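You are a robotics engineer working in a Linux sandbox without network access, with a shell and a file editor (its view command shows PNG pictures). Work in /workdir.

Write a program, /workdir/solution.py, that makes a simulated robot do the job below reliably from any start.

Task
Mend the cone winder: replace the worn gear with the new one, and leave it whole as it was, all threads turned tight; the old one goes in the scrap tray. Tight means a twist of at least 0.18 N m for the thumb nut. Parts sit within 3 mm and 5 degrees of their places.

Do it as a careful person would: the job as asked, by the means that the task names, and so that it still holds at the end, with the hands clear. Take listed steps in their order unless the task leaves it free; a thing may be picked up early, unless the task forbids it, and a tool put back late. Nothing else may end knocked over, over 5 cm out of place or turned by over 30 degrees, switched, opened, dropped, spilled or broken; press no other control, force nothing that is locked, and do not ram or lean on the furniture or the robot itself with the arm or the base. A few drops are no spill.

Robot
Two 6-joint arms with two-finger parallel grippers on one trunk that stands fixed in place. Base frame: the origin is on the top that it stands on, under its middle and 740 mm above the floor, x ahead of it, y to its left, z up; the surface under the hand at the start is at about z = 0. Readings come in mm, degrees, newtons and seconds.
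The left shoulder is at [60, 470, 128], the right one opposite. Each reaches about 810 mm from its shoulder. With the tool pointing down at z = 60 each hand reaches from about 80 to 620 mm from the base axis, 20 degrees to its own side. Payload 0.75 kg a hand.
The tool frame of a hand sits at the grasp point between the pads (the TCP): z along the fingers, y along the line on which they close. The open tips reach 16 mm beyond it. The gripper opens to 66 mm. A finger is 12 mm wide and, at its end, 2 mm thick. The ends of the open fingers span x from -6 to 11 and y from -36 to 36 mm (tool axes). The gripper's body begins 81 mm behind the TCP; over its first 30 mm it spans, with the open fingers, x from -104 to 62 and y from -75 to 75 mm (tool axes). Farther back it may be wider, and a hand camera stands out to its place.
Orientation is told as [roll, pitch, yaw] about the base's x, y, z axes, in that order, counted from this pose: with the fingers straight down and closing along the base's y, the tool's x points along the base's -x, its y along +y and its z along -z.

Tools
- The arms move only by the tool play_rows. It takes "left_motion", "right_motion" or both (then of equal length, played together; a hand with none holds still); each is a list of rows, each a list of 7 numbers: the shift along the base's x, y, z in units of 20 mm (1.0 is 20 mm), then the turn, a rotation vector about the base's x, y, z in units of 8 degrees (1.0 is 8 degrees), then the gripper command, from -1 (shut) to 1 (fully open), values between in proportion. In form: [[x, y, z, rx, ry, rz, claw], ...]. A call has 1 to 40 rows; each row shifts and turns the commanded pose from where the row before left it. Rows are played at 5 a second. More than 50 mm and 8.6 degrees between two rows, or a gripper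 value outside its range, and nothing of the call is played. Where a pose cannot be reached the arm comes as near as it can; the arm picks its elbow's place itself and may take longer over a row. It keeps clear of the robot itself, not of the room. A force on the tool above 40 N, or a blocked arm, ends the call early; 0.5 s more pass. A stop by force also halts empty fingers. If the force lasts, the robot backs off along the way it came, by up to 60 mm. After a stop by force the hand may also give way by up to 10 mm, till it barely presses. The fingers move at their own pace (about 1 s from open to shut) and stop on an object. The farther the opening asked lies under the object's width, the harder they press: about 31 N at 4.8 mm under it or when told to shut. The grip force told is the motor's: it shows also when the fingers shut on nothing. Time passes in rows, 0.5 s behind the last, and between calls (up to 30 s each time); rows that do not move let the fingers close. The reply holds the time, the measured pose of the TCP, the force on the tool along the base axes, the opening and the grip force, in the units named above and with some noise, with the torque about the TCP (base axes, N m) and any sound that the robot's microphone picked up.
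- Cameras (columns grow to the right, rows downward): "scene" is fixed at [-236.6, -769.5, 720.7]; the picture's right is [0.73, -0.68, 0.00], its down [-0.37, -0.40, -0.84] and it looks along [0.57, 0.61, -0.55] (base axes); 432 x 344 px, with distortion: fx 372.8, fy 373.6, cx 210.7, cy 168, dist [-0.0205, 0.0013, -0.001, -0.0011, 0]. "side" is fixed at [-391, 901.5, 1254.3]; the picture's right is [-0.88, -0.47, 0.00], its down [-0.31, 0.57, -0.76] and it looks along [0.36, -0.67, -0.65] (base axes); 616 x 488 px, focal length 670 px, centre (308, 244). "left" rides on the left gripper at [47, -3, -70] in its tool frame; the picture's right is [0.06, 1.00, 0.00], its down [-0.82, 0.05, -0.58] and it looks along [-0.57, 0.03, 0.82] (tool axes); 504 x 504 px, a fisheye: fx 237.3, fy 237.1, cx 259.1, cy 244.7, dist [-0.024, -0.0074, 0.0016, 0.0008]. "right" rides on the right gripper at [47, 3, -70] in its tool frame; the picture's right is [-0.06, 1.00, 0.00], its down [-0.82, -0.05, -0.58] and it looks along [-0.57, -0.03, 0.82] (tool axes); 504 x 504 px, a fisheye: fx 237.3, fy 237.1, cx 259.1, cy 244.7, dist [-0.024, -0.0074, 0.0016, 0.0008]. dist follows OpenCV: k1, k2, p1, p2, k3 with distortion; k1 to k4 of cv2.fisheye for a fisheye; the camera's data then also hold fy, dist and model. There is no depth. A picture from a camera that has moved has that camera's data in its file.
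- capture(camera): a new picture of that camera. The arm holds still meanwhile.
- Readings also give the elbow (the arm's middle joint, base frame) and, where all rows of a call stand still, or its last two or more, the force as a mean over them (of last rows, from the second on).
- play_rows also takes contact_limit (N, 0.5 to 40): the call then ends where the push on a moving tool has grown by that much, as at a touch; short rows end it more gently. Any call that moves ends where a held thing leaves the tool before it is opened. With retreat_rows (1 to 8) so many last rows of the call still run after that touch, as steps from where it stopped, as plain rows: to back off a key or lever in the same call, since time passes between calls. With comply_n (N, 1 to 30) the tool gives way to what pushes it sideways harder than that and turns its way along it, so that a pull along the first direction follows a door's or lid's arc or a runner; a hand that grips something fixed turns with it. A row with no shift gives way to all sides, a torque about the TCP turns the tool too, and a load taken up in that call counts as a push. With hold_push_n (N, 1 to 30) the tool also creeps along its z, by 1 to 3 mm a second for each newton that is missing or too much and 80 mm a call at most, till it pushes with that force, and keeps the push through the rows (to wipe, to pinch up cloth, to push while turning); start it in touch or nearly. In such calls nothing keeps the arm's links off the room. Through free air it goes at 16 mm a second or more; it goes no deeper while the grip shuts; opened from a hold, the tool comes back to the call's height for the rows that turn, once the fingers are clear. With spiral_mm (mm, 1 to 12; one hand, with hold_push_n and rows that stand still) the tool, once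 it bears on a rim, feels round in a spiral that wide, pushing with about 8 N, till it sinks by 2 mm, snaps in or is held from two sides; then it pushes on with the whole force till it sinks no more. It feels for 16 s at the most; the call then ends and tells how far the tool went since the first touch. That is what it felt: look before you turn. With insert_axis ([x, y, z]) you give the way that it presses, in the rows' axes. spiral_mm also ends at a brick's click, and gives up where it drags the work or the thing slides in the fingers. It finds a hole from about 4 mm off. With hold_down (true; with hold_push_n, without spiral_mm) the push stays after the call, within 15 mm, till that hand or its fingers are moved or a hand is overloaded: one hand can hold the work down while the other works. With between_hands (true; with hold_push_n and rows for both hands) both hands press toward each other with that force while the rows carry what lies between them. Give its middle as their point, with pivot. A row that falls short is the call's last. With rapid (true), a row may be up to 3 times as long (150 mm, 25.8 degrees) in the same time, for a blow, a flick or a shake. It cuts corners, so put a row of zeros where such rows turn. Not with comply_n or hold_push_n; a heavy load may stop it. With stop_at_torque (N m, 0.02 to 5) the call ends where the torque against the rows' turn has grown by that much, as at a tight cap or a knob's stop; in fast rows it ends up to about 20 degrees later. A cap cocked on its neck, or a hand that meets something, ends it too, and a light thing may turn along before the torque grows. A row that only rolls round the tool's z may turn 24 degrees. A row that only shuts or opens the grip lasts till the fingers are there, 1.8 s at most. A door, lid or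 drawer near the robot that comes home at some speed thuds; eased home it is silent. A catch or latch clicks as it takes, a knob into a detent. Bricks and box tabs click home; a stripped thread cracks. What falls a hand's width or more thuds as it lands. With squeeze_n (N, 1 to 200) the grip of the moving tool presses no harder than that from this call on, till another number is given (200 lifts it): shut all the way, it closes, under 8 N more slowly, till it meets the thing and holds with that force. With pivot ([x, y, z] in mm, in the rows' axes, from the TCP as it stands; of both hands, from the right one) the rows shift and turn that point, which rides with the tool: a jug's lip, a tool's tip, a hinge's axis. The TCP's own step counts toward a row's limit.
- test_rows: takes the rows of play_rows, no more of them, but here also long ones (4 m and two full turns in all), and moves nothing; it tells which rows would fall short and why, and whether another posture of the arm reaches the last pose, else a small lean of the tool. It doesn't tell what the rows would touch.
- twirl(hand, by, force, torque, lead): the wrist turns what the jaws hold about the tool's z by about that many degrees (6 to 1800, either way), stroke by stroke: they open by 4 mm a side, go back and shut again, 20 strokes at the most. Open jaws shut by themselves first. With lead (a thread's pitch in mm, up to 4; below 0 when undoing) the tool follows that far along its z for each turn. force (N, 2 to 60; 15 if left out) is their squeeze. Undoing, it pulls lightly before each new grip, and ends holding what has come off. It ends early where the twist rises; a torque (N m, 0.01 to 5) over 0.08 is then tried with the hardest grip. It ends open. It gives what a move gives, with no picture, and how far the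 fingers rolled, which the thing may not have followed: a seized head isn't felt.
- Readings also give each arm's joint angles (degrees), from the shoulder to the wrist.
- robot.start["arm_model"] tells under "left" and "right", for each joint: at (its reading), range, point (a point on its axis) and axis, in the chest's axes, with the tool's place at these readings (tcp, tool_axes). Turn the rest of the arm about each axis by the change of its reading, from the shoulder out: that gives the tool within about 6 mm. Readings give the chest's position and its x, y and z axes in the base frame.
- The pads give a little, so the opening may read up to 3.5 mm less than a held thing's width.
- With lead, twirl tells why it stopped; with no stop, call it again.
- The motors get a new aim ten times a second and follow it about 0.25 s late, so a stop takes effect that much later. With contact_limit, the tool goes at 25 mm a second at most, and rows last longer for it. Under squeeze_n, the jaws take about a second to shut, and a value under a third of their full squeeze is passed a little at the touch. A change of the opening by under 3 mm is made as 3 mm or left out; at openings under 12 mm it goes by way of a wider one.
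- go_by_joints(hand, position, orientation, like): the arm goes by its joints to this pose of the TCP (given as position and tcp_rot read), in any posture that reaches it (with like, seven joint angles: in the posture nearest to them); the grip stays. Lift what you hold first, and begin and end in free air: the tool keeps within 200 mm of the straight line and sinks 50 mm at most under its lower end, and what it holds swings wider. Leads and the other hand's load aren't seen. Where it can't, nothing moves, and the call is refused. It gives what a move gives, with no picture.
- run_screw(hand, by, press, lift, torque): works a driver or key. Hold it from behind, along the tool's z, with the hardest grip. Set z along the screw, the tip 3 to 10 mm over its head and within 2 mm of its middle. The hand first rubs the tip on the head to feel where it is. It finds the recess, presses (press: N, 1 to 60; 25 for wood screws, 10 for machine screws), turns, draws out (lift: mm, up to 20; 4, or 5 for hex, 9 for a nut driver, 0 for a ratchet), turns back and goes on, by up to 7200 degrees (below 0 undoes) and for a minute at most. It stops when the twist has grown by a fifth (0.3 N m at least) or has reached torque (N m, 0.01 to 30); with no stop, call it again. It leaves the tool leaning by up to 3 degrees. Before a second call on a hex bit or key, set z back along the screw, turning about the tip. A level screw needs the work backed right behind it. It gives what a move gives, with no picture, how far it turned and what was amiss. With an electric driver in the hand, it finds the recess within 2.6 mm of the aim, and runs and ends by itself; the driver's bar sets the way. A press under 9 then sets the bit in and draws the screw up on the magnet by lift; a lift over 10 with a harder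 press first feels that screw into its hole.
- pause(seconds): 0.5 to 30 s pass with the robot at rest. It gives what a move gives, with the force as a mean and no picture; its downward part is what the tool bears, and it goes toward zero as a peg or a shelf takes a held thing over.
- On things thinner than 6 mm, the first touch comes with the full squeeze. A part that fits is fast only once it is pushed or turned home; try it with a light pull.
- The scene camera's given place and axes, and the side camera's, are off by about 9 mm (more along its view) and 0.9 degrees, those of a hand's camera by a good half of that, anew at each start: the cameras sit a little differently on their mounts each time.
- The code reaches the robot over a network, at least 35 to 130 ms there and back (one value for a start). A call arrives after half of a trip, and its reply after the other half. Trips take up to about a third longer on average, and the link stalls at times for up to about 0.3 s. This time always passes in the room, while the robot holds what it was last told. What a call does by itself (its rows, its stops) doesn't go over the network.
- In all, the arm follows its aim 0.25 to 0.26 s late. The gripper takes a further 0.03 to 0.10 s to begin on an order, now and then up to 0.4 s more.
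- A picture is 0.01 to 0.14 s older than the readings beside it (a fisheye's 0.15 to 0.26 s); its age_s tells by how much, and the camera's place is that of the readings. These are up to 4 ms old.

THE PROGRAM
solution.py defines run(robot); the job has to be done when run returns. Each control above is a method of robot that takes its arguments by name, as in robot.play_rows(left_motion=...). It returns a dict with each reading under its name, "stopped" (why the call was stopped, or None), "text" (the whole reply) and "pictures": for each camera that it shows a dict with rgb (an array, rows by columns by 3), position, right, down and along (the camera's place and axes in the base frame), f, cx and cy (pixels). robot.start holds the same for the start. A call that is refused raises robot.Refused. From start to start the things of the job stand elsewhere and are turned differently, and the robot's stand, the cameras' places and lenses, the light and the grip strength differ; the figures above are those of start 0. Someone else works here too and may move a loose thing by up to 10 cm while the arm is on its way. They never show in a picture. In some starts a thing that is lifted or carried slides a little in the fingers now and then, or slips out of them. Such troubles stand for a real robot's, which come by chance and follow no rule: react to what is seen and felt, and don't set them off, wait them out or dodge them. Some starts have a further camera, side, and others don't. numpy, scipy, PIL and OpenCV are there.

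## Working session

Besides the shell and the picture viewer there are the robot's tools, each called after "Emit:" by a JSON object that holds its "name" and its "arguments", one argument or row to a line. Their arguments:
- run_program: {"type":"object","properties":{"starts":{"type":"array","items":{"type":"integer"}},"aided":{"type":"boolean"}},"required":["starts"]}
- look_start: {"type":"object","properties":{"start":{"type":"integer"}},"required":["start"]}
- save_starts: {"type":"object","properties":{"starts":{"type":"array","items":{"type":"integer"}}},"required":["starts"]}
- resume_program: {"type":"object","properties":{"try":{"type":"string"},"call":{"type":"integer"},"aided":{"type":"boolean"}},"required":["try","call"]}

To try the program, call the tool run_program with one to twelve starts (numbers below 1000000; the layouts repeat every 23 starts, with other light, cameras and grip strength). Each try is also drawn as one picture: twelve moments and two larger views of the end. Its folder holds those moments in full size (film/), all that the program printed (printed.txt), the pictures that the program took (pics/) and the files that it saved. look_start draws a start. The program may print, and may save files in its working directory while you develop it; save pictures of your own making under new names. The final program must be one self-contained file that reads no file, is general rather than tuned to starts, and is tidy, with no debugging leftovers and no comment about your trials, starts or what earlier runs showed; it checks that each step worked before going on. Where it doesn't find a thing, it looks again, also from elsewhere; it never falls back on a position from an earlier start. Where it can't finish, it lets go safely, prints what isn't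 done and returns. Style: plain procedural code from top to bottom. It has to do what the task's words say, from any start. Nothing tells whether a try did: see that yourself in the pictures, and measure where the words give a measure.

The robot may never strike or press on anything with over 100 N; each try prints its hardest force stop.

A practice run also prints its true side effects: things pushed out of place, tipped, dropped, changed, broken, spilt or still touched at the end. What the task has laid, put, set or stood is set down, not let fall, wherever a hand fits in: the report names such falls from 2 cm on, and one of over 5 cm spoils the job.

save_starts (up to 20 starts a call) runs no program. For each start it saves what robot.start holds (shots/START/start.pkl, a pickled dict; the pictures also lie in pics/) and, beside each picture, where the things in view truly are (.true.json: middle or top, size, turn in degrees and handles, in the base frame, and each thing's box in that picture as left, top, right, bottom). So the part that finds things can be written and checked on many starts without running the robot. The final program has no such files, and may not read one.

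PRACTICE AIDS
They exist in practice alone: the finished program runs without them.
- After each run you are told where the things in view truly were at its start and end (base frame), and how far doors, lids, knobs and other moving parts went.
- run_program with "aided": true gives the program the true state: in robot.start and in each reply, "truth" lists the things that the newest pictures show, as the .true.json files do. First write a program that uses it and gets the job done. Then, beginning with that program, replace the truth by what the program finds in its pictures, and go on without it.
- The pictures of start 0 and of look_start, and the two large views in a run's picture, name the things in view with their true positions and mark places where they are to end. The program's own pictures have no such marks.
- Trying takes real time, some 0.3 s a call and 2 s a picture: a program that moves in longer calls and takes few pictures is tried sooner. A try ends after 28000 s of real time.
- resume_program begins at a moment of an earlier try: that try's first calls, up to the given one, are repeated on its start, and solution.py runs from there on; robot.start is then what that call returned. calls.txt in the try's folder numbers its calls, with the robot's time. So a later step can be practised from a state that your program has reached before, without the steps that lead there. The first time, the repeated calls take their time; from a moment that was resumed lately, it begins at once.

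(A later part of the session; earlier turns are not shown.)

```bash
cd /workdir && ls runs | tail -12 && ls dev && wc -l dev/*.py
```

```text
030_start2
030_start9
031_start2
032_start2
033_start2
034_start2
035_start2
036_start0
037_start1
037_start2
037_start3
037_start4
b5.py
b6.py
b7.py
ba.py
dk.py
dv.py
e1.py
e10.py
e11.py
e12.py
e13.py
e14.py
e15.py
e16.py
e17.py
e18.py
e19.py
e2.py
e3.py
e4.py
e5.py
e6.py
e7.py
e8.py
e9.py
fitfing.py
fitworld.py
geo.py
hooks.py
kin.py
lib0.py
mk.sh
mont.py
mounts.pkl
old
p1_vision.py
p2_shapes.py
p3_arm.py
p4_look.py
p5_handle.py
p6_job.py
sag.py
stiff.py
world.pkl
x_common.py
    30 dev/b5.py
    58 dev/b6.py
    93 dev/b7.py
    57 dev/ba.py
    20 dev/dk.py
    35 dev/dv.py
    20 dev/e1.py
    28 dev/e10.py
    24 dev/e11.py
    34 dev/e12.py
    12 dev/e13.py
    12 dev/e14.py
    27 dev/e15.py
    14 dev/e16.py
    29 dev/e17.py
    16 dev/e18.py
    24 dev/e19.py
    19 dev/e2.py
    22 dev/e3.py
    15 dev/e4.py
    19 dev/e5.py
    24 dev/e6.py
    16 dev/e7.py
    27 dev/e8.py
    36 dev/e9.py
    42 dev/fitfing.py
    57 dev/fitworld.py
    29 dev/geo.py
    50 dev/hooks.py
    30 dev/kin.py
    31 dev/lib0.py
    19 dev/mont.py
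   290 dev/p1_vision.py
    83 dev/p2_shapes.py
   308 dev/p3_arm.py
   317 dev/p4_look.py
   278 dev/p5_handle.py
   242 dev/p6_job.py
    22 dev/sag.py
    17 dev/stiff.py
    38 dev/x_common.py
  2564 total
```

```bash
cd /workdir && cat dev/p1_vision.py dev/p2_shapes.py
```

```text
import time

import cv2
import numpy as np
from scipy.spatial.transform import Rotation

# ---------------------------------------------------------------- poses (4 x 4, mm and degrees)

X, Y, Z = np.eye(3)


def pose(shift=(0, 0, 0), turn=(0, 0, 0)):
    T = np.eye(4)
    T[:3, :3] = Rotation.from_rotvec(np.array(turn, float), degrees=True).as_matrix()
    T[:3, 3] = shift
    return T


def inv(T):
    return np.linalg.inv(T)


def apply(T, points):
    return np.asarray(points, float) @ T[:3, :3].T + T[:3, 3]


def turn_of(T):
    return Rotation.from_matrix(T[:3, :3]).as_rotvec(degrees=True)


def gap(A, B):
    """The shift and the turn, in the common frame's axes, that take pose A to pose B."""
    return np.r_[B[:3, 3] - A[:3, 3], turn_of(B @ inv(A))]


def moved(T, step):
    """Pose T shifted by step[:3] and turned about its own origin by step[3:], in the outer frame's axes."""
    out = pose(turn=step[3:]) @ T if len(step) > 3 else T.copy()
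    out[:3, 3] = T[:3, 3] + step[:3]
    return out


def raised(T, height):
    return moved(T, height * Z)


def angle_between(a, b):
    return float(np.degrees(np.arctan2(size(np.cross(a, b)), a @ b)))


def wrapped(angle):
    return (angle + 180) % 360 - 180


def size(v):
    return float(np.linalg.norm(v))


def unit(v):
    return v / (np.linalg.norm(v, axis=-1, keepdims=True) + 1e-12)


# ---------------------------------------------------------------- the fisheye cameras


def camera_pose(pic):
    T = np.eye(4)
    u, _, v = np.linalg.svd(np.stack([pic["right"], pic["down"], pic["along"]], 1))
    T[:3, :3], T[:3, 3] = u @ v, pic["position"]
    return T


def lens(pic, angle):
    k, a = pic["dist"], angle * angle
    return 1 + a * (k[0] + a * (k[1] + a * (k[2] + a * k[3])))


def project(pic, points):
    off = np.hypot(points[..., 0], points[..., 1]) + 1e-9
    angle = np.arctan2(off, points[..., 2])
    scale = angle * lens(pic, angle) / off
    return points[..., :2] * scale[..., None] * [pic["f"], pic["fy"]] + [pic["cx"], pic["cy"]]


def rays(pic, pixels):
    flat = (np.asarray(pixels, float) - [pic["cx"], pic["cy"]]) / [pic["f"], pic["fy"]]
    off = np.linalg.norm(flat, axis=-1) + 1e-9
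    angle = off
    for _ in range(5):
        angle = off / lens(pic, angle)
    return np.concatenate([flat * (np.sin(angle) / off)[..., None], np.cos(angle)[..., None]], -1)


def in_view(pic, pixels, margin=8):
    rows, cols = pic["rgb"].shape[:2]
    u, v = pixels[..., 0], pixels[..., 1]
    inside = (u > margin) & (v > margin) & (u < cols - margin) & (v < rows - margin)
    return inside & (np.hypot(u - pic["cx"], v - pic["cy"]) < 252 - margin)


def sample(image, pixels):
    pixels = np.ascontiguousarray(pixels, np.float32)
    return cv2.remap(image, pixels[..., 0], pixels[..., 1], cv2.INTER_CUBIC, borderMode=cv2.BORDER_REPLICATE)


# ---------------------------------------------------------------- shapes: every thing is a list of convex solids

PAINTS = {
    "wood": (205, 170, 115), "mat": (135, 146, 150), "teal": (45, 110, 112), "black": (52, 51, 54),
    "yellow": (180, 145, 60), "steel": (185, 182, 178), "brass": (185, 155, 70), "cream": (228, 218, 190),
    "shade": (85, 90, 90), "red": (190, 58, 55), "white": (240, 240, 236), "finger": (55, 55, 56), "hole": (40, 38, 36),
}
PAINT_NUMBER = {name: number for number, name in enumerate(PAINTS)}


def solid(paint, rings, step=2.5, trust=1.0):
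    """A convex solid through rings of corners (bottom to top, anticlockwise), with points along its edges."""
    V = np.array(rings, float)
    N = np.roll(V, -1, 1)
    side = unit(np.cross(N[1:] - V[:-1], V[1:] - N[:-1]))
    cap = unit(np.cross(V, N).sum(1))
    faces = np.concatenate([np.broadcast_to(-cap[0], V[:1].shape), side, np.broadcast_to(cap[-1], V[:1].shape)])
    start = np.r_[V.reshape(-1, 3), V[:-1].reshape(-1, 3)]
    span = np.r_[(N - V).reshape(-1, 3), (V[1:] - V[:-1]).reshape(-1, 3)]
    one = np.r_[faces[:-1].reshape(-1, 3), side.reshape(-1, 3)]
    other = np.r_[faces[1:].reshape(-1, 3), np.roll(side, 1, 1).reshape(-1, 3)]
    counts = np.maximum(1, np.round(np.linalg.norm(span, axis=1) / step)).astype(int)
    edge = np.repeat(np.arange(len(span)), counts)
    share = (np.arange(len(edge)) - np.repeat(np.cumsum(counts) - counts, counts) + 0.5) / counts[edge]
    corners = V.reshape(-1, 3)
    normals = np.r_[side.reshape(-1, 3), -cap[:1], cap[-1:]]
    middle = (corners.min(0) + corners.max(0)) / 2
    return {
        "paint": PAINT_NUMBER[paint], "trust": trust, "corners": corners, "normals": normals,
        "offsets": (corners @ normals.T).max(0), "middle": middle,
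        "radius": np.linalg.norm(corners - middle, axis=1).max(), "edge": edge, "share": share,
        "points": start[edge] + span[edge] * share[:, None], "along": unit(span)[edge],
        "one": one[edge], "other": other[edge],
    }


def turned(paint, profile, y=0.0, sides=32, **more):
    """A solid of revolution from (radius, height) pairs."""
    a = np.arange(sides) * 2 * np.pi / sides
    return solid(paint, [np.c_[r * np.cos(a), y + r * np.sin(a), np.full(sides, z)] for r, z in profile], **more)


def slab(paint, middle, half, corner, levels, **more):
    """A block with rounded upright edges; levels are (inset, height) pairs."""
    rings = []
    for inset, z in levels:
        ring = []
        for quarter, signs in enumerate([(1, 1), (-1, 1), (-1, -1), (1, -1)]):
            for a in np.linspace(0, np.pi / 2, 6 if corner > 3 else 2) + quarter * np.pi / 2:
                bend = max(corner - inset, 0.05)
                xy = np.array(signs) * (np.array(half) - inset - bend) + bend * np.array([np.cos(a), np.sin(a)])
                ring.append([*(xy + middle), z])
        rings.append(ring)
    return solid(paint, rings, **more)


def cast(scene, directions):
    """For rays from the camera: the distance to the first solid that each meets, its paint and its thing's name.

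    A scene holds, under each thing's name, its solids and its pose in the camera's frame.
    """
    depth = np.full(len(directions), 1e6)
    paint = np.full(len(directions), PAINT_NUMBER["wood"])
    thing = np.full(len(directions), "table", object)
    for name, (solids, T) in scene.items():
        eye, local = inv(T)[:3, 3], directions @ T[:3, :3]
        for s in solids:
            to = s["middle"] - eye
            near = np.flatnonzero((local @ to) ** 2 >= to @ to - s["radius"] ** 2)
            if not len(near):
                continue
            slope = local[near] @ s["normals"].T
            reach = (s["offsets"] - s["normals"] @ eye) / np.where(np.abs(slope) < 1e-9, 1e-9, slope)
            enter = np.where(slope < 0, reach, 0).max(1)
            leave = np.where(slope >= 0, reach, 1e6).min(1)
            hit = (enter < leave) & (enter > 0) & (enter < depth[near])
            depth[near[hit]], paint[near[hit]], thing[near[hit]] = enter[hit], s["paint"], name
    return depth, paint, thing


# ---------------------------------------------------------------- fitting shapes to the edges in a picture


def tones(rgb):
    """Colours as brightness and two hue contrasts, on a scale where shading counts little."""
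    c = np.log(np.maximum(np.asarray(rgb, np.float32), 0) + 12)
    r, g, b = c[..., 0], c[..., 1], c[..., 2]
    return np.stack([0.45 * (r + g + b) / 3, r - g, 0.8 * (g - b)], -1)


PAINT_TONES = tones(list(PAINTS.values()))


def outline(pic, scene, names, clear=2.5):
    """Points on the visible outline of these things, with the change of colour expected across it."""
    rows = [np.zeros((0, 15))]
    for number, name in enumerate(names):
        solids, T = scene[name]
        eye = inv(T)[:3, 3]
        for s in solids:
            sight = eye - s["points"]
            rim = (((sight * s["one"]).sum(1) > 0) != ((sight * s["other"]).sum(1) > 0)) & (s["trust"] > 0)
            rows.append(np.c_[s["points"][rim], apply(T, s["points"][rim]), s["along"][rim] @ T[:3, :3].T,
                              (s["one"] + s["other"])[rim] @ T[:3, :3].T,
                              np.tile([s["paint"], s["trust"], number], (rim.sum(), 1))])
    table = np.concatenate(rows)
    table = table[in_view(pic, project(pic, table[:, 3:6]))]
    seen, owner = table[:, 3:6], table[:, 14].astype(int)
    pixels = project(pic, seen)
    way = unit(project(pic, seen + 0.1 * table[:, 6:9]) - pixels)
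    normal = np.c_[way[:, 1], -way[:, 0]]
    normal *= np.sign(((project(pic, seen + 0.1 * table[:, 9:12]) - pixels) * normal).sum(1))[:, None]
    probes = pixels + np.array([-clear, -0.5, 0.5, clear])[:, None, None] * normal
    depth, paint, thing = [a.reshape(4, -1) for a in cast(scene, rays(pic, probes).reshape(-1, 3))]
    change = PAINT_TONES[paint[2]] - PAINT_TONES[paint[1]]
    good = (thing[1] == np.array(names, object)[owner]) & (paint[1] == table[:, 12])
    good &= (paint[0] == paint[1]) & (paint[2] == paint[3])
    good &= (depth[2] > np.linalg.norm(seen, axis=1) - 3) & (np.linalg.norm(change, axis=1) > 0.07)
    return {"points": table[good, :3], "pixels": pixels[good], "normal": normal[good], "change": change[good],
            "trust": table[good, 13], "owner": owner[good]}


def find_edges(pic, line, reach):
    """How far along its normal each outline point finds the expected edge, and how clear that edge is (0 to 1)."""
    steps = np.arange(-reach - 3, reach + 3.01, 0.5)
    profile = sample(pic["image"], line["pixels"][:, None] + steps[None, :, None] * line["normal"][:, None])
    strength = np.linalg.norm(line["change"], axis=1)
    tone = tones(profile)
    jump = (tone[:, 7:-3] + tone[:, 8:-2] - tone[:, 3:-7] - tone[:, 2:-8])[:, 1:-1] / 2
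    along = (jump * unit(line["change"])[:, None]).sum(2)
    score = (along - 0.4 * np.sqrt(np.maximum((jump ** 2).sum(2) - along ** 2, 0))) / strength[:, None]
    best = (score * np.exp(-0.3 * (steps[6:-6] / reach) ** 2)).argmax(1)
    row = np.arange(len(best))
    clarity = np.clip(score[row, best] / 0.45, 0, 1) * (best > 0) * (best < score.shape[1] - 1)
    window = profile[row[:, None], best[:, None] + np.arange(13)]
    across = window[:, 9:11].mean(1) - window[:, 2:4].mean(1)
    grey = across.mean(1, keepdims=True)
    level = (window * (across - 0.6 * grey)[:, None]).sum(2)
    slope = np.maximum(level[:, 2:] - level[:, :-2], 0)[:, 1:-1]
    weight = np.maximum(slope - 0.5 * slope.max(1, keepdims=True), 0) + 1e-9
    offset = steps[best + 6] + (weight * np.linspace(-2, 2, 9)).sum(1) / weight.sum(1)
    return offset, np.where(clarity > 0.25, clarity, 0)


def fit(pic, scene, names, movers, reaches):
    """Moves things of the scene till the outlines of those named lie on the picture's edges.

    Each mover is (the things that move as one, the frame that they move in, how far they may be off in its axes).
    Returns the new scene, for each name how many points of its outline fit and their share of all, and the
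    covariance of the movers' free steps.
    """
    spread = np.concatenate([mover[2] for mover in movers]).astype(float)
    free, steps = np.flatnonzero(spread), np.zeros(len(spread))

    def scene_at(steps):
        out = dict(scene)
        for (things, frame, _), step in zip(movers, steps.reshape(-1, 6)):
            move = frame @ pose(step[:3], step[3:]) @ inv(frame)
            out.update({name: (out[name][0], move @ out[name][1]) for name in things})
        return out

    def misses(steps):
        now = scene_at(steps)
        T = np.array([now[name][1] for name in names])[line["owner"]]
        seen = np.einsum("nij,nj->ni", T[:, :3, :3], line["points"]) + T[:, :3, 3]
        return ((project(pic, seen) - goal) * line["normal"]).sum(1)

    for reach in reaches:
        line = outline(pic, scene_at(steps), names)
        if len(line["points"]) < 8:
            return scene, {name: (0, 0.0) for name in names}, np.diag(spread[free] ** 2)
        offset, clarity = find_edges(pic, line, reach)
        goal = line["pixels"] + offset[:, None] * line["normal"]
        miss = misses(steps)
        J = np.transpose([misses(steps + 0.01 * e) - miss for e in np.eye(len(steps))[free]]) / 0.01
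        for tolerance in np.maximum(reach * np.array([0.6, 0.4, 0.25, 0.15, 0.15]), 0.5):
            weight = line["trust"] * clarity / (1 + (miss / tolerance) ** 2) ** 1.5 / (4 * tolerance) ** 2
            stiff = 1 / spread[free] ** 2
            doubt = inv(J.T @ (J * weight[:, None]) + np.diag(stiff))
            steps[free] -= doubt @ (J.T @ (weight * miss) + stiff * steps[free])
            miss = misses(steps)
    fitting = (np.abs(miss) < 1.0) & (clarity > 0)
    counts = [fitting[line["owner"] == number] for number in range(len(names))]
    quality = {name: (int(c.sum()), float(c.sum() / max(len(c), 1))) for name, c in zip(names, counts)}
    return scene_at(steps), quality, doubt


# ---------------------------------------------------------------- the winder, its parts and the fingers
# The room's frame has its origin on the table under the winder's middle pin as it stands at first; y runs along the
# row of gears towards the crank, z is up. A part's own frame has its origin on its axis, in its underside.

MAT_Z = 11.0
DRIVE_Y, SPINDLE_Y = 72.0, -50.0


def shaft_shape(y, gear_radius):
    return [turned("black", [(gear_radius, 32), (gear_radius, 40)], y, trust=0),
            turned("black", [(11, 40), (11, 56)], y),
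            turned("black", [(5, 56), (5, 82.5)], y, trust=0),
            turned("steel", [(5.1, 82.5), (3.5, 84)], y, step=1)]


def gear_shape(paint, teeth=0):
    solids = [turned(paint, [(11, 8), (11, 24)]), turned("hole", [(4.2, 24), (4.2, 24.05)], step=1)]
    if not teeth:
        return solids + [turned(paint, [(32.5, 0), (32.5, 8)], sides=64, trust=0.3)]
    tooth = np.array([(29, -2.2, 0), (34, -0.85, 0), (34, 0.85, 0), (29, 2.2, 0)])
    rings = [apply(pose(turn=(0, 0, angle)), tooth) for angle in np.arange(teeth) * 360 / teeth]
    solids += [solid(paint, [ring, ring + 8 * Z], step=2) for ring in rings]
    return solids + [turned(paint, [(29.5, 0), (29.5, 8)], sides=64, trust=0)]


SHAPES = {
    "board": [slab("mat", (64.9, -80.0), (139.0, 359.2), 0.1, [(0, 10.6), (0, 10.9)], step=5)],
    "base": [slab("teal", (0, 20), (52, 121.4), 15, [(0, 16.4), (0.7, 27.9), (1.2, 29), (2.3, 29.5)]),
             slab("shade", (0, 20), (51.7, 121.1), 15, [(0, 12), (0, 16.4)], trust=0),
             slab("teal", (0, 127.5), (15.6, 6.6), 2, [(0, 30), (0, 56), (1, 57)]),
             slab("teal", (0, -87.5), (15.6, 6.6), 2, [(0, 30), (0, 56), (1, 57)]),
             turned("steel", [(3.9, 30), (3.9, 77), (3, 78)], trust=0),
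             *shaft_shape(DRIVE_Y, 42), *shaft_shape(SPINDLE_Y, 20)],
    "worn gear": gear_shape("yellow"),
    "new gear": gear_shape("white"),
    "bridge": [slab("steel", (0, 20), (15, 116), 0.1, [(0, -0.2), (0, 10)]),
               *[turned("hole", [(r, 10), (r, 10.05)], y, step=1) for r, y in ((5.55, SPINDLE_Y), (4.7, 0), (5.55, DRIVE_Y))]],
    "nut": [turned("brass", [(8.4, 0), (8.4, 5.2)]),
            turned("brass", [(12.9, 5.2), (13.4, 5.7), (13.4, 15.3), (12.4, 16.3)], sides=64),
            turned("hole", [(4, 16.3), (4, 16.35)], trust=0.3)],
    "head": [turned("cream", [(22.5, 0), (23.2, 0.7), (23.2, 3), (22.5, 3.7)]),
             turned("cream", [(18.2, 3.7), (18.19, 15), (12.65, 65.3), (8.4, 70)])],
    "crank": [turned("red", [(12.3, 0), (13, 0.7), (13, 24.7), (12.3, 25.4)]),
              slab("red", (0, 23.3), (7.6, 23.3), 2, [(0, 18.1), (0, 23.7)]),
              turned("black", [(4.3, 24), (7.9, 32), (8.45, 49.7), (4.65, 54)], 38.1)],
    "tray": [slab("red", (0, 0), (52.5, 52.5), 5, [(0, 0), (0, 4)]),
             *[slab("red", 50.2 * side, 2.3 + 48 * np.abs(side[::-1]), 2, [(0, 4), (0, 22)])
               for side in np.r_[np.eye(2), -np.eye(2)]]],
}
TOOTHED = {"worn gear": gear_shape("yellow", 32), "new gear": gear_shape("white", 32)}
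SEATS = {
    "worn gear": pose((0, 0, 32)), "new gear": pose((0, 0, 32)), "bridge": pose((0, 0, 57)), "nut": pose((0, 0, 67)),
    "head": pose((0, SPINDLE_Y, 69)), "crank": pose((0, DRIVE_Y, 69)),
}
ALL_ROUND = range(0, 360, 20)
GEAR_RESTS = [((0, 0, 0), [0]), ((180, 0, 0), [0]), ((142, 0, 0), range(0, 360, 45))]
RESTS = {  # the tilts at which a part can lie, each with the turns about the upright that look different
    "worn gear": GEAR_RESTS, "new gear": GEAR_RESTS, "tray": [((0, 0, 0), range(0, 90, 10))],
    "bridge": [((0, 0, 0), range(0, 360, 6))],
    "nut": [((0, 0, 0), [0]), ((180, 0, 0), [0]), ((90, 0, 0), range(0, 360, 30))],
    "head": [((0, 0, 0), [0]), ((99.7, 0, 0), ALL_ROUND)],
    "crank": [((-29, 0, 0), ALL_ROUND)],
}


def finger_shape(width):
    """Both fingers and the gripper's body in the tool's frame. Only the tapered ends are exact."""
    solids = []
    for side in (1, -1):
        def ring(z, back, front, inner, outer):
            low, high = sorted([side * (width / 2 + inner), side * (width / 2 + outer)])
            return [[back, low, z], [front, low, z], [front, high, z], [back, high, z]]

        solids += [
            solid("finger", [ring(-24, -15.4, 16.5, 3.8, 19.2), ring(16, -1.35, 8.55, 0, 1.6)], step=1),
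            solid("finger", [ring(-85, -38, 30, 6, 36), ring(-24, -15.4, 16.5, 3.8, 19.2)], step=10, trust=0),
            solid("finger", [ring(-55, 0, 31, 6, 32), ring(-42, 0, 33, 5, 30), ring(-33, 0, 26, 4.5, 26)], step=10, trust=0),
        ]
    body = slab("finger", (-32, 0), (72, 75), 0.1, [(0, -260), (0, -78)], step=1e3, trust=0)
    camera = slab("finger", (50, 0), (20, 25), 0.1, [(0, -95), (0, -55)], step=1e3, trust=0)
    return solids + [body, camera]
```

```bash
cd /workdir && cat dev/p3_arm.py
```

```text
# ---------------------------------------------------------------- the arms

HANDS = ("left", "right")
DOWN = np.diag([-1.0, 1.0, -1.0, 1.0])
JOINTS = [0, 1, 3, 4, 5, 6]
POSTURES = np.array([[-90, -90, 22, -80, 10, -180], [180, 120, 170, 80, 170, 180]])  # the joint angles that are used
STIFFNESS = np.array([2.6, 5.0, 6.0, 0.9, 1.4, 0.4])  # N m for each degree more

session = {}  # the robot and its last reply
arms = {}
parts = {}


class Unfinished(Exception):
    """A step of the job could not be done."""


class Mishap(Unfinished):
    """A step went wrong in a way that another attempt may mend."""


def down(position, yaw=0.0, pitch=0.0):
    """The pose of a hand that points down."""
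    return pose(position, (0, 0, yaw)) @ pose(turn=(0, pitch, 0)) @ DOWN


def reading(hand, name):
    return np.array(session["reply"][f"{hand}_{name}"], float)


def read_pose(hand):
    T = pose(reading(hand, "position"))
    T[:3, :3] = Rotation.from_euler("xyz", reading(hand, "tcp_rot"), degrees=True).as_matrix()
    return T @ DOWN


def chain(hand, q):
    """The tool's pose at these joint angles, and how it changes with each."""
    arm, T, axes, points = arms[hand], np.eye(4), [], []
    turns = Rotation.from_rotvec(arm["axes"] * (q - arm["at"])[:, None], degrees=True).as_matrix()
    for axis, point, R in zip(arm["axes"], arm["points"], turns):
        axes.append(T[:3, :3] @ axis)
        points.append(apply(T, point))
        T = T @ np.r_[np.c_[R, point - R @ point], [[0, 0, 0, 1]]]
    T = T @ arm["tool"]
    return T, np.r_[np.radians(np.cross(axes, T[:3, 3] - points)).T, np.transpose(axes)]


def solve(hand, goal, q, damping=0.02):
    """The joint angles near q that bring the tool to the goal."""
    weights = np.array([1, 1, 1, 3, 3, 3.0])
    for _ in range(12):
        T, J = chain(hand, q)
        J = J * weights[:, None]
        step = np.linalg.solve(J.T @ J + damping * np.eye(6), J.T @ (gap(T, goal) * weights))
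        q = q + step / max(1.0, np.abs(step).max() / 15)
        if np.abs(step).max() < 0.003:
            break
    return q


def set_up_arm(hand):
    start = session["reply"]
    model, chest = start["arm_model"][hand], np.array(start["chest position"])
    tool = pose(chest + model["tcp"])
    tool[:3, :3] = Rotation.from_matrix(np.transpose(model["tool_axes"])).as_matrix()
    at = np.array(model["at"])[JOINTS]
    arms[hand] = {
        "range": np.clip(np.array(model["range"])[JOINTS].T + [[3], [-3]], *POSTURES),
        "at": at, "axes": unit(np.array(model["axis"])[JOINTS]), "points": np.array(model["point"])[JOINTS] + chest,
        "tool": tool, "q": at, "aim": at.copy(), "claw": 1.0, "lessons": np.zeros(6),
        "sag": np.array([0, 0, -0.4, 0, 0, 0.1]), "friction": np.array([0.15, 0.3, 0.42, 0.15, 0.18, 0.2]),
        "offsets": np.zeros(6), "spin": np.sign(np.array(model["axis"][-1]) @ tool[:3, 2]),
        "mount": inv(read_pose(hand)) @ camera_pose(start["pictures"][hand]),
    }


def use(tool, **arguments):
    """Calls one of the robot's tools and takes in the readings."""
    session["reply"] = getattr(session["robot"], tool)(**arguments)
    for hand in HANDS:
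        arms[hand]["q"] = solve(hand, read_pose(hand), reading(hand, "joint angles")[JOINTS])
    return session["reply"]


def pose_at(hand, q):
    """Where in the room the hand truly is when its joints read q."""
    return arms[hand]["frame"] @ chain(hand, q + arms[hand]["offsets"])[0]


def hand_pose(hand):
    return pose_at(hand, arms[hand]["q"])


def joints_for(hand, goal, near):
    arm = arms[hand]
    return solve(hand, inv(arm["frame"]) @ goal, near + arm["offsets"]) - arm["offsets"]


def posture(hand, goal):
    """The joint angles for a pose in the room with the elbow up, or None where the arm has none."""
    arm, q = arms[hand], np.array([60.0, 25, 70, 0, 85, 60])
    for _ in range(2):
        seen = (inv(pose_at(hand, q)) @ goal)[:3, 0]
        q[5] = wrapped(q[5] + arm["spin"] * np.degrees(np.arctan2(seen[1], seen[0])))
        q = joints_for(hand, goal, q)
    q[5] = wrapped(q[5])
    miss = gap(pose_at(hand, q), goal)
    return q if size(miss) < 0.5 and (q > arm["range"][0]).all() and (q < arm["range"][1]).all() else None


def row_of(hand, step):
    return [*(np.array(step[:3]) / 20), *(np.array(step[3:]) / 8), arms[hand]["claw"]]


def play(hand, rows, **options):
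    for first in range(0, len(rows), 40):
        reply = use("play_rows", **{hand + "_motion": [[float(v) for v in row] for row in rows[first:first + 40]]}, **options)
        if reply["stopped"] or "out of reach" in reply["text"]:
            return reply["stopped"] or "out of reach"
    return None


def leads(hand, q):
    """By how many degrees each joint's aim has to lead it: to bear the arm's weight, and to overcome its friction."""
    load = abs(np.degrees(chain(hand, q)[1][2, 1])) * np.eye(6)[1]
    return arms[hand]["sag"] - 0.003 * load, arms[hand]["friction"] + 0.0018 * load


def aim_at(hand, aims, most=8.4, **options):
    """Sends the joints' aims through these angles. Returns why the arm was stopped, if it was."""
    arm, rows = arms[hand], []
    poses = [chain(hand, aim)[0] for aim in [arm["aim"], *aims]]
    for before, after in zip(poses, poses[1:]):
        step = gap(before, after)
        pieces = int(max(size(step[:3]) / 48, size(step[3:]) / most)) + 1
        rows += [row_of(hand, step / pieces)] * pieces
    stopped = play(hand, rows, **options)
    arm["aim"] = arm["q"] if stopped else aims[-1]
    return stopped


def steer(hand, path, free=True, force=(0, 0, 0), **options):
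    """Takes the arm through these joint angles, one set a row, building up this force (N) along the way.

    A joint that is to move is led by its friction, one that is to stand is not. Moves in free air teach the leads.
    """
    arm, aims = arms[hand], []
    first, mark, heading = arm["q"], arm["q"], np.zeros(6)
    torques = np.degrees(chain(hand, first + arm["offsets"])[1][:3]).T @ (np.array(force) @ arm["frame"][:3, :3]) / 1000
    for number, q in enumerate(path):
        going = np.abs(q - mark) > 0.08
        heading, mark = np.where(going, np.sign(q - mark), heading), np.where(going, q, mark)
        sag, friction = leads(hand, q)
        aims.append(q + sag + heading * friction + torques / STIFFNESS * (number + 1) / len(path))
    stopped = aim_at(hand, aims, **options)
    if free and not stopped:
        telling = heading * (path[-1] - [first, *path][max(len(path) - 3, 0)]) > 0.6
        arm["lessons"] += telling
        lesson = telling * np.clip(path[-1] - arm["q"], -0.7, 0.7) * np.maximum(0.1, 1 / (arm["lessons"] + 3))
        arm["sag"], arm["friction"] = arm["sag"] + lesson, np.maximum(arm["friction"] + 0.3 * heading * lesson, 0.05)
    return stopped


def follow(hand, poses, **options):
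    path = [arms[hand]["q"]]
    for goal in poses:
        path.append(joints_for(hand, goal, path[-1]))
        if size(gap(pose_at(hand, path[-1]), goal)) > 2 or abs(path[-1][5]) > 174:
            raise Mishap(f"the way is out of the {hand} arm's reach")
    return steer(hand, path[1:], **options)


def line(hand, start, goal, speed):
    """Poses along the straight way, at most speed mm apart and closer at both ends. The wrist keeps to its range."""
    step, rolls = gap(start, goal), np.zeros(2)
    if size(step[3:]) > 60:
        ends = [posture(hand, T) for T in (start, goal)]
        rolls = arms[hand]["spin"] * np.array([arms[hand]["q"][5] if q is None else q[5] for q in ends])
        start = start @ pose(turn=-rolls[0] * Z)
        step = gap(start, goal @ pose(turn=-rolls[1] * Z))
    count = max(size(step[:3]) / speed, (size(step[3:]) + abs(rolls[1] - rolls[0])) / 6)
    if count <= 1:
        return [goal]
    share = np.linspace(0, 1, int(np.ceil(1.25 * count)) + 2)[1:]
    share -= 0.25 * np.sin(2 * np.pi * share) / (2 * np.pi)
    return [moved(start, step * s) @ pose(turn=(rolls[0] + s * (rolls[1] - rolls[0])) * Z) for s in share]


def go(hand, *goals, speed=28.0):
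    """Moves through free air, by way of each goal in turn."""
    path, start = [], hand_pose(hand)
    for goal in goals:
        path += line(hand, start, goal, speed)
        start = goal
    stopped = follow(hand, path)
    if stopped:
        raise Mishap(f"the {hand} arm was stopped on its way ({stopped})")


def levers(hand, at):
    """Where a point of the tool's frame is, and how each joint shifts it and turns the tool, for each degree."""
    arm = arms[hand]
    T, J = chain(hand, arm["q"] + arm["offsets"])
    R = arm["frame"][:3, :3]
    swings = np.cross(np.radians(J[3:].T), T[:3, :3] @ at).T
    return apply(arm["frame"] @ T, at), np.r_[R @ (J[:3] + swings), R @ J[3:]]


def sink(hand, depth):
    """Lowers the hand by the shoulder alone. Friction locks the other joints, so it does not stray sideways."""
    arm, step = arms[hand], -depth / levers(hand, np.zeros(3))[1][2, 1]
    sag, friction = leads(hand, arm["q"])
    aims = np.tile(arm["aim"], (int(abs(depth) / 2.5) + 2, 1))
    aims[:, 1] = arm["q"][1] + sag[1] + np.sign(step) * friction[1] + np.linspace(0, step, len(aims) + 1)[1:]
    stopped = aim_at(hand, aims)
    if stopped:
        raise Mishap(f"the {hand} arm was stopped ({stopped})")


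def trim(hand, goal, at, short=0.0, across=0.45, along=1.3, about=1.5):
    """Brings a point of the tool's frame to its place at the goal, or so many mm short of it on the shoulder's arc.

    The shoulder sets the height and the wrist the rest. The joints stick and then jump by a mm or more, so a joint
    that is a little off backs away and comes again, till the point is near enough.
    """
    arm, used, back_off = arms[hand], [1, 3, 4, 5], np.array([0, 0.8, 0, 0.8, 0.9, 1.0])
    planned, idle = joints_for(hand, goal, arm["q"]), back_off == 0
    for attempt in range(24):
        point, J = levers(hand, at)
        miss = np.r_[apply(goal, at) - point, gap(hand_pose(hand), goal)[5]]
        step = np.zeros(6)
        step[used] = np.linalg.solve(J[np.ix_([0, 1, 2, 5], used)], miss)
        step[1] += short / J[2, 1]
        errors = np.linalg.norm(J[:3], axis=0) * np.abs(step) / (1 + 0.04 * attempt)
        astray = size(errors[3:5]) > across
        wanted = np.r_[0, errors[1] > along, 0, astray & (errors[3:5] > 0.6 * across), abs(miss[3]) > about * (1 + 0.04 * attempt)]
        if attempt and not wanted.any():
            log("trim", attempt, errors[[1, 3, 4]], miss)
            return
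        target, heading = np.where(idle, planned, arm["q"] + wanted * step), wanted * np.sign(step)
        near = heading * (np.abs(step) < back_off)
        if near[1]:
            heading[1] = near[1] = np.sign(-J[2, 1])
        sag, friction = leads(hand, target)
        before, there = target + sag - near * (back_off + friction), target + sag + heading * friction
        stopped = aim_at(hand, [before, before, there, there] * int(wanted.any()) + [target + sag])
        if stopped:
            raise Mishap(f"the {hand} arm was stopped ({stopped})")
        arm["sag"] += (0.15 * wanted + 0.08 * idle) * np.clip(target - arm["q"], -0.5, 0.5)
    log("trim failed", errors, miss)


def arrive(hand, goal, at, short=0.0, **limits):
    """Comes down on a pose from just above it, finely."""
    q = joints_for(hand, goal, arms[hand]["q"])
    q[1] += (short + 6) / levers(hand, at)[1][2, 1]
    above = pose_at(hand, q)
    if hand_pose(hand)[2, 3] > above[2, 3] + 14:
        go(hand, raised(above, 9), speed=16)
    for _ in range(3):
        go(hand, above, speed=5)
        miss = gap(hand_pose(hand), above)
        if size(miss[:2]) < 3 and size(miss[3:]) < 1.2:
            break
    trim(hand, goal, at, short, **limits)


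def set_opening(hand, width, squeeze=200):
    arms[hand]["claw"] = float(np.clip(width / 33 - 1, -1, 1))
    play(hand, [row_of(hand, np.zeros(6))], squeeze_n=squeeze)
    return float(reading(hand, "width"))


def swing(hand, goal):
    """Goes through free air by the joints. After that the commanded pose is known exactly."""
    arm = arms[hand]
    q = joints_for(hand, goal, arm["q"])
    aim = q + leads(hand, q)[0]
    T = chain(hand, aim)[0]
    orientation = Rotation.from_matrix((T @ DOWN)[:3, :3]).as_euler("xyz", degrees=True)
    use("go_by_joints", hand=hand, position=T[:3, 3].tolist(), orientation=orientation.tolist(),
        like=np.insert(aim, 2, 0).tolist())
    arm["aim"] = aim


def relax(hand):
    """Lets the arm rest where it is, pushing on nothing."""
    steer(hand, [arms[hand]["q"]], free=False)


def roll(hand, angle, speed=20.0, **options):
    """Turns the wrist's last joint alone; above 0 is clockwise, seen from behind the hand."""
    arm = arms[hand]
    turns = np.linspace(0, arm["spin"] * angle, int(np.ceil(abs(angle) / speed)) + 1)[1:]
    return aim_at(hand, [arm["aim"] + turn * np.eye(6)[5] for turn in turns], 24, **options)


def twist(hand, angle, centre, **options):
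    """Like roll, but about a line through this point of the tool's frame, which the wrist keeps in its place."""
    arm, (point, J), aims = arms[hand], levers(hand, centre), []
    for turn in np.linspace(0, arm["spin"] * angle, int(np.ceil(abs(angle) / 8.25)) + 1)[1:]:
        step = turn * np.eye(6)[5]
        step[3:5] = np.linalg.solve(J[:2, 3:5], (point - apply(pose_at(hand, arm["q"] + step), centre))[:2])
        aims.append(arm["aim"] + step)
    return aim_at(hand, aims, **options)
```

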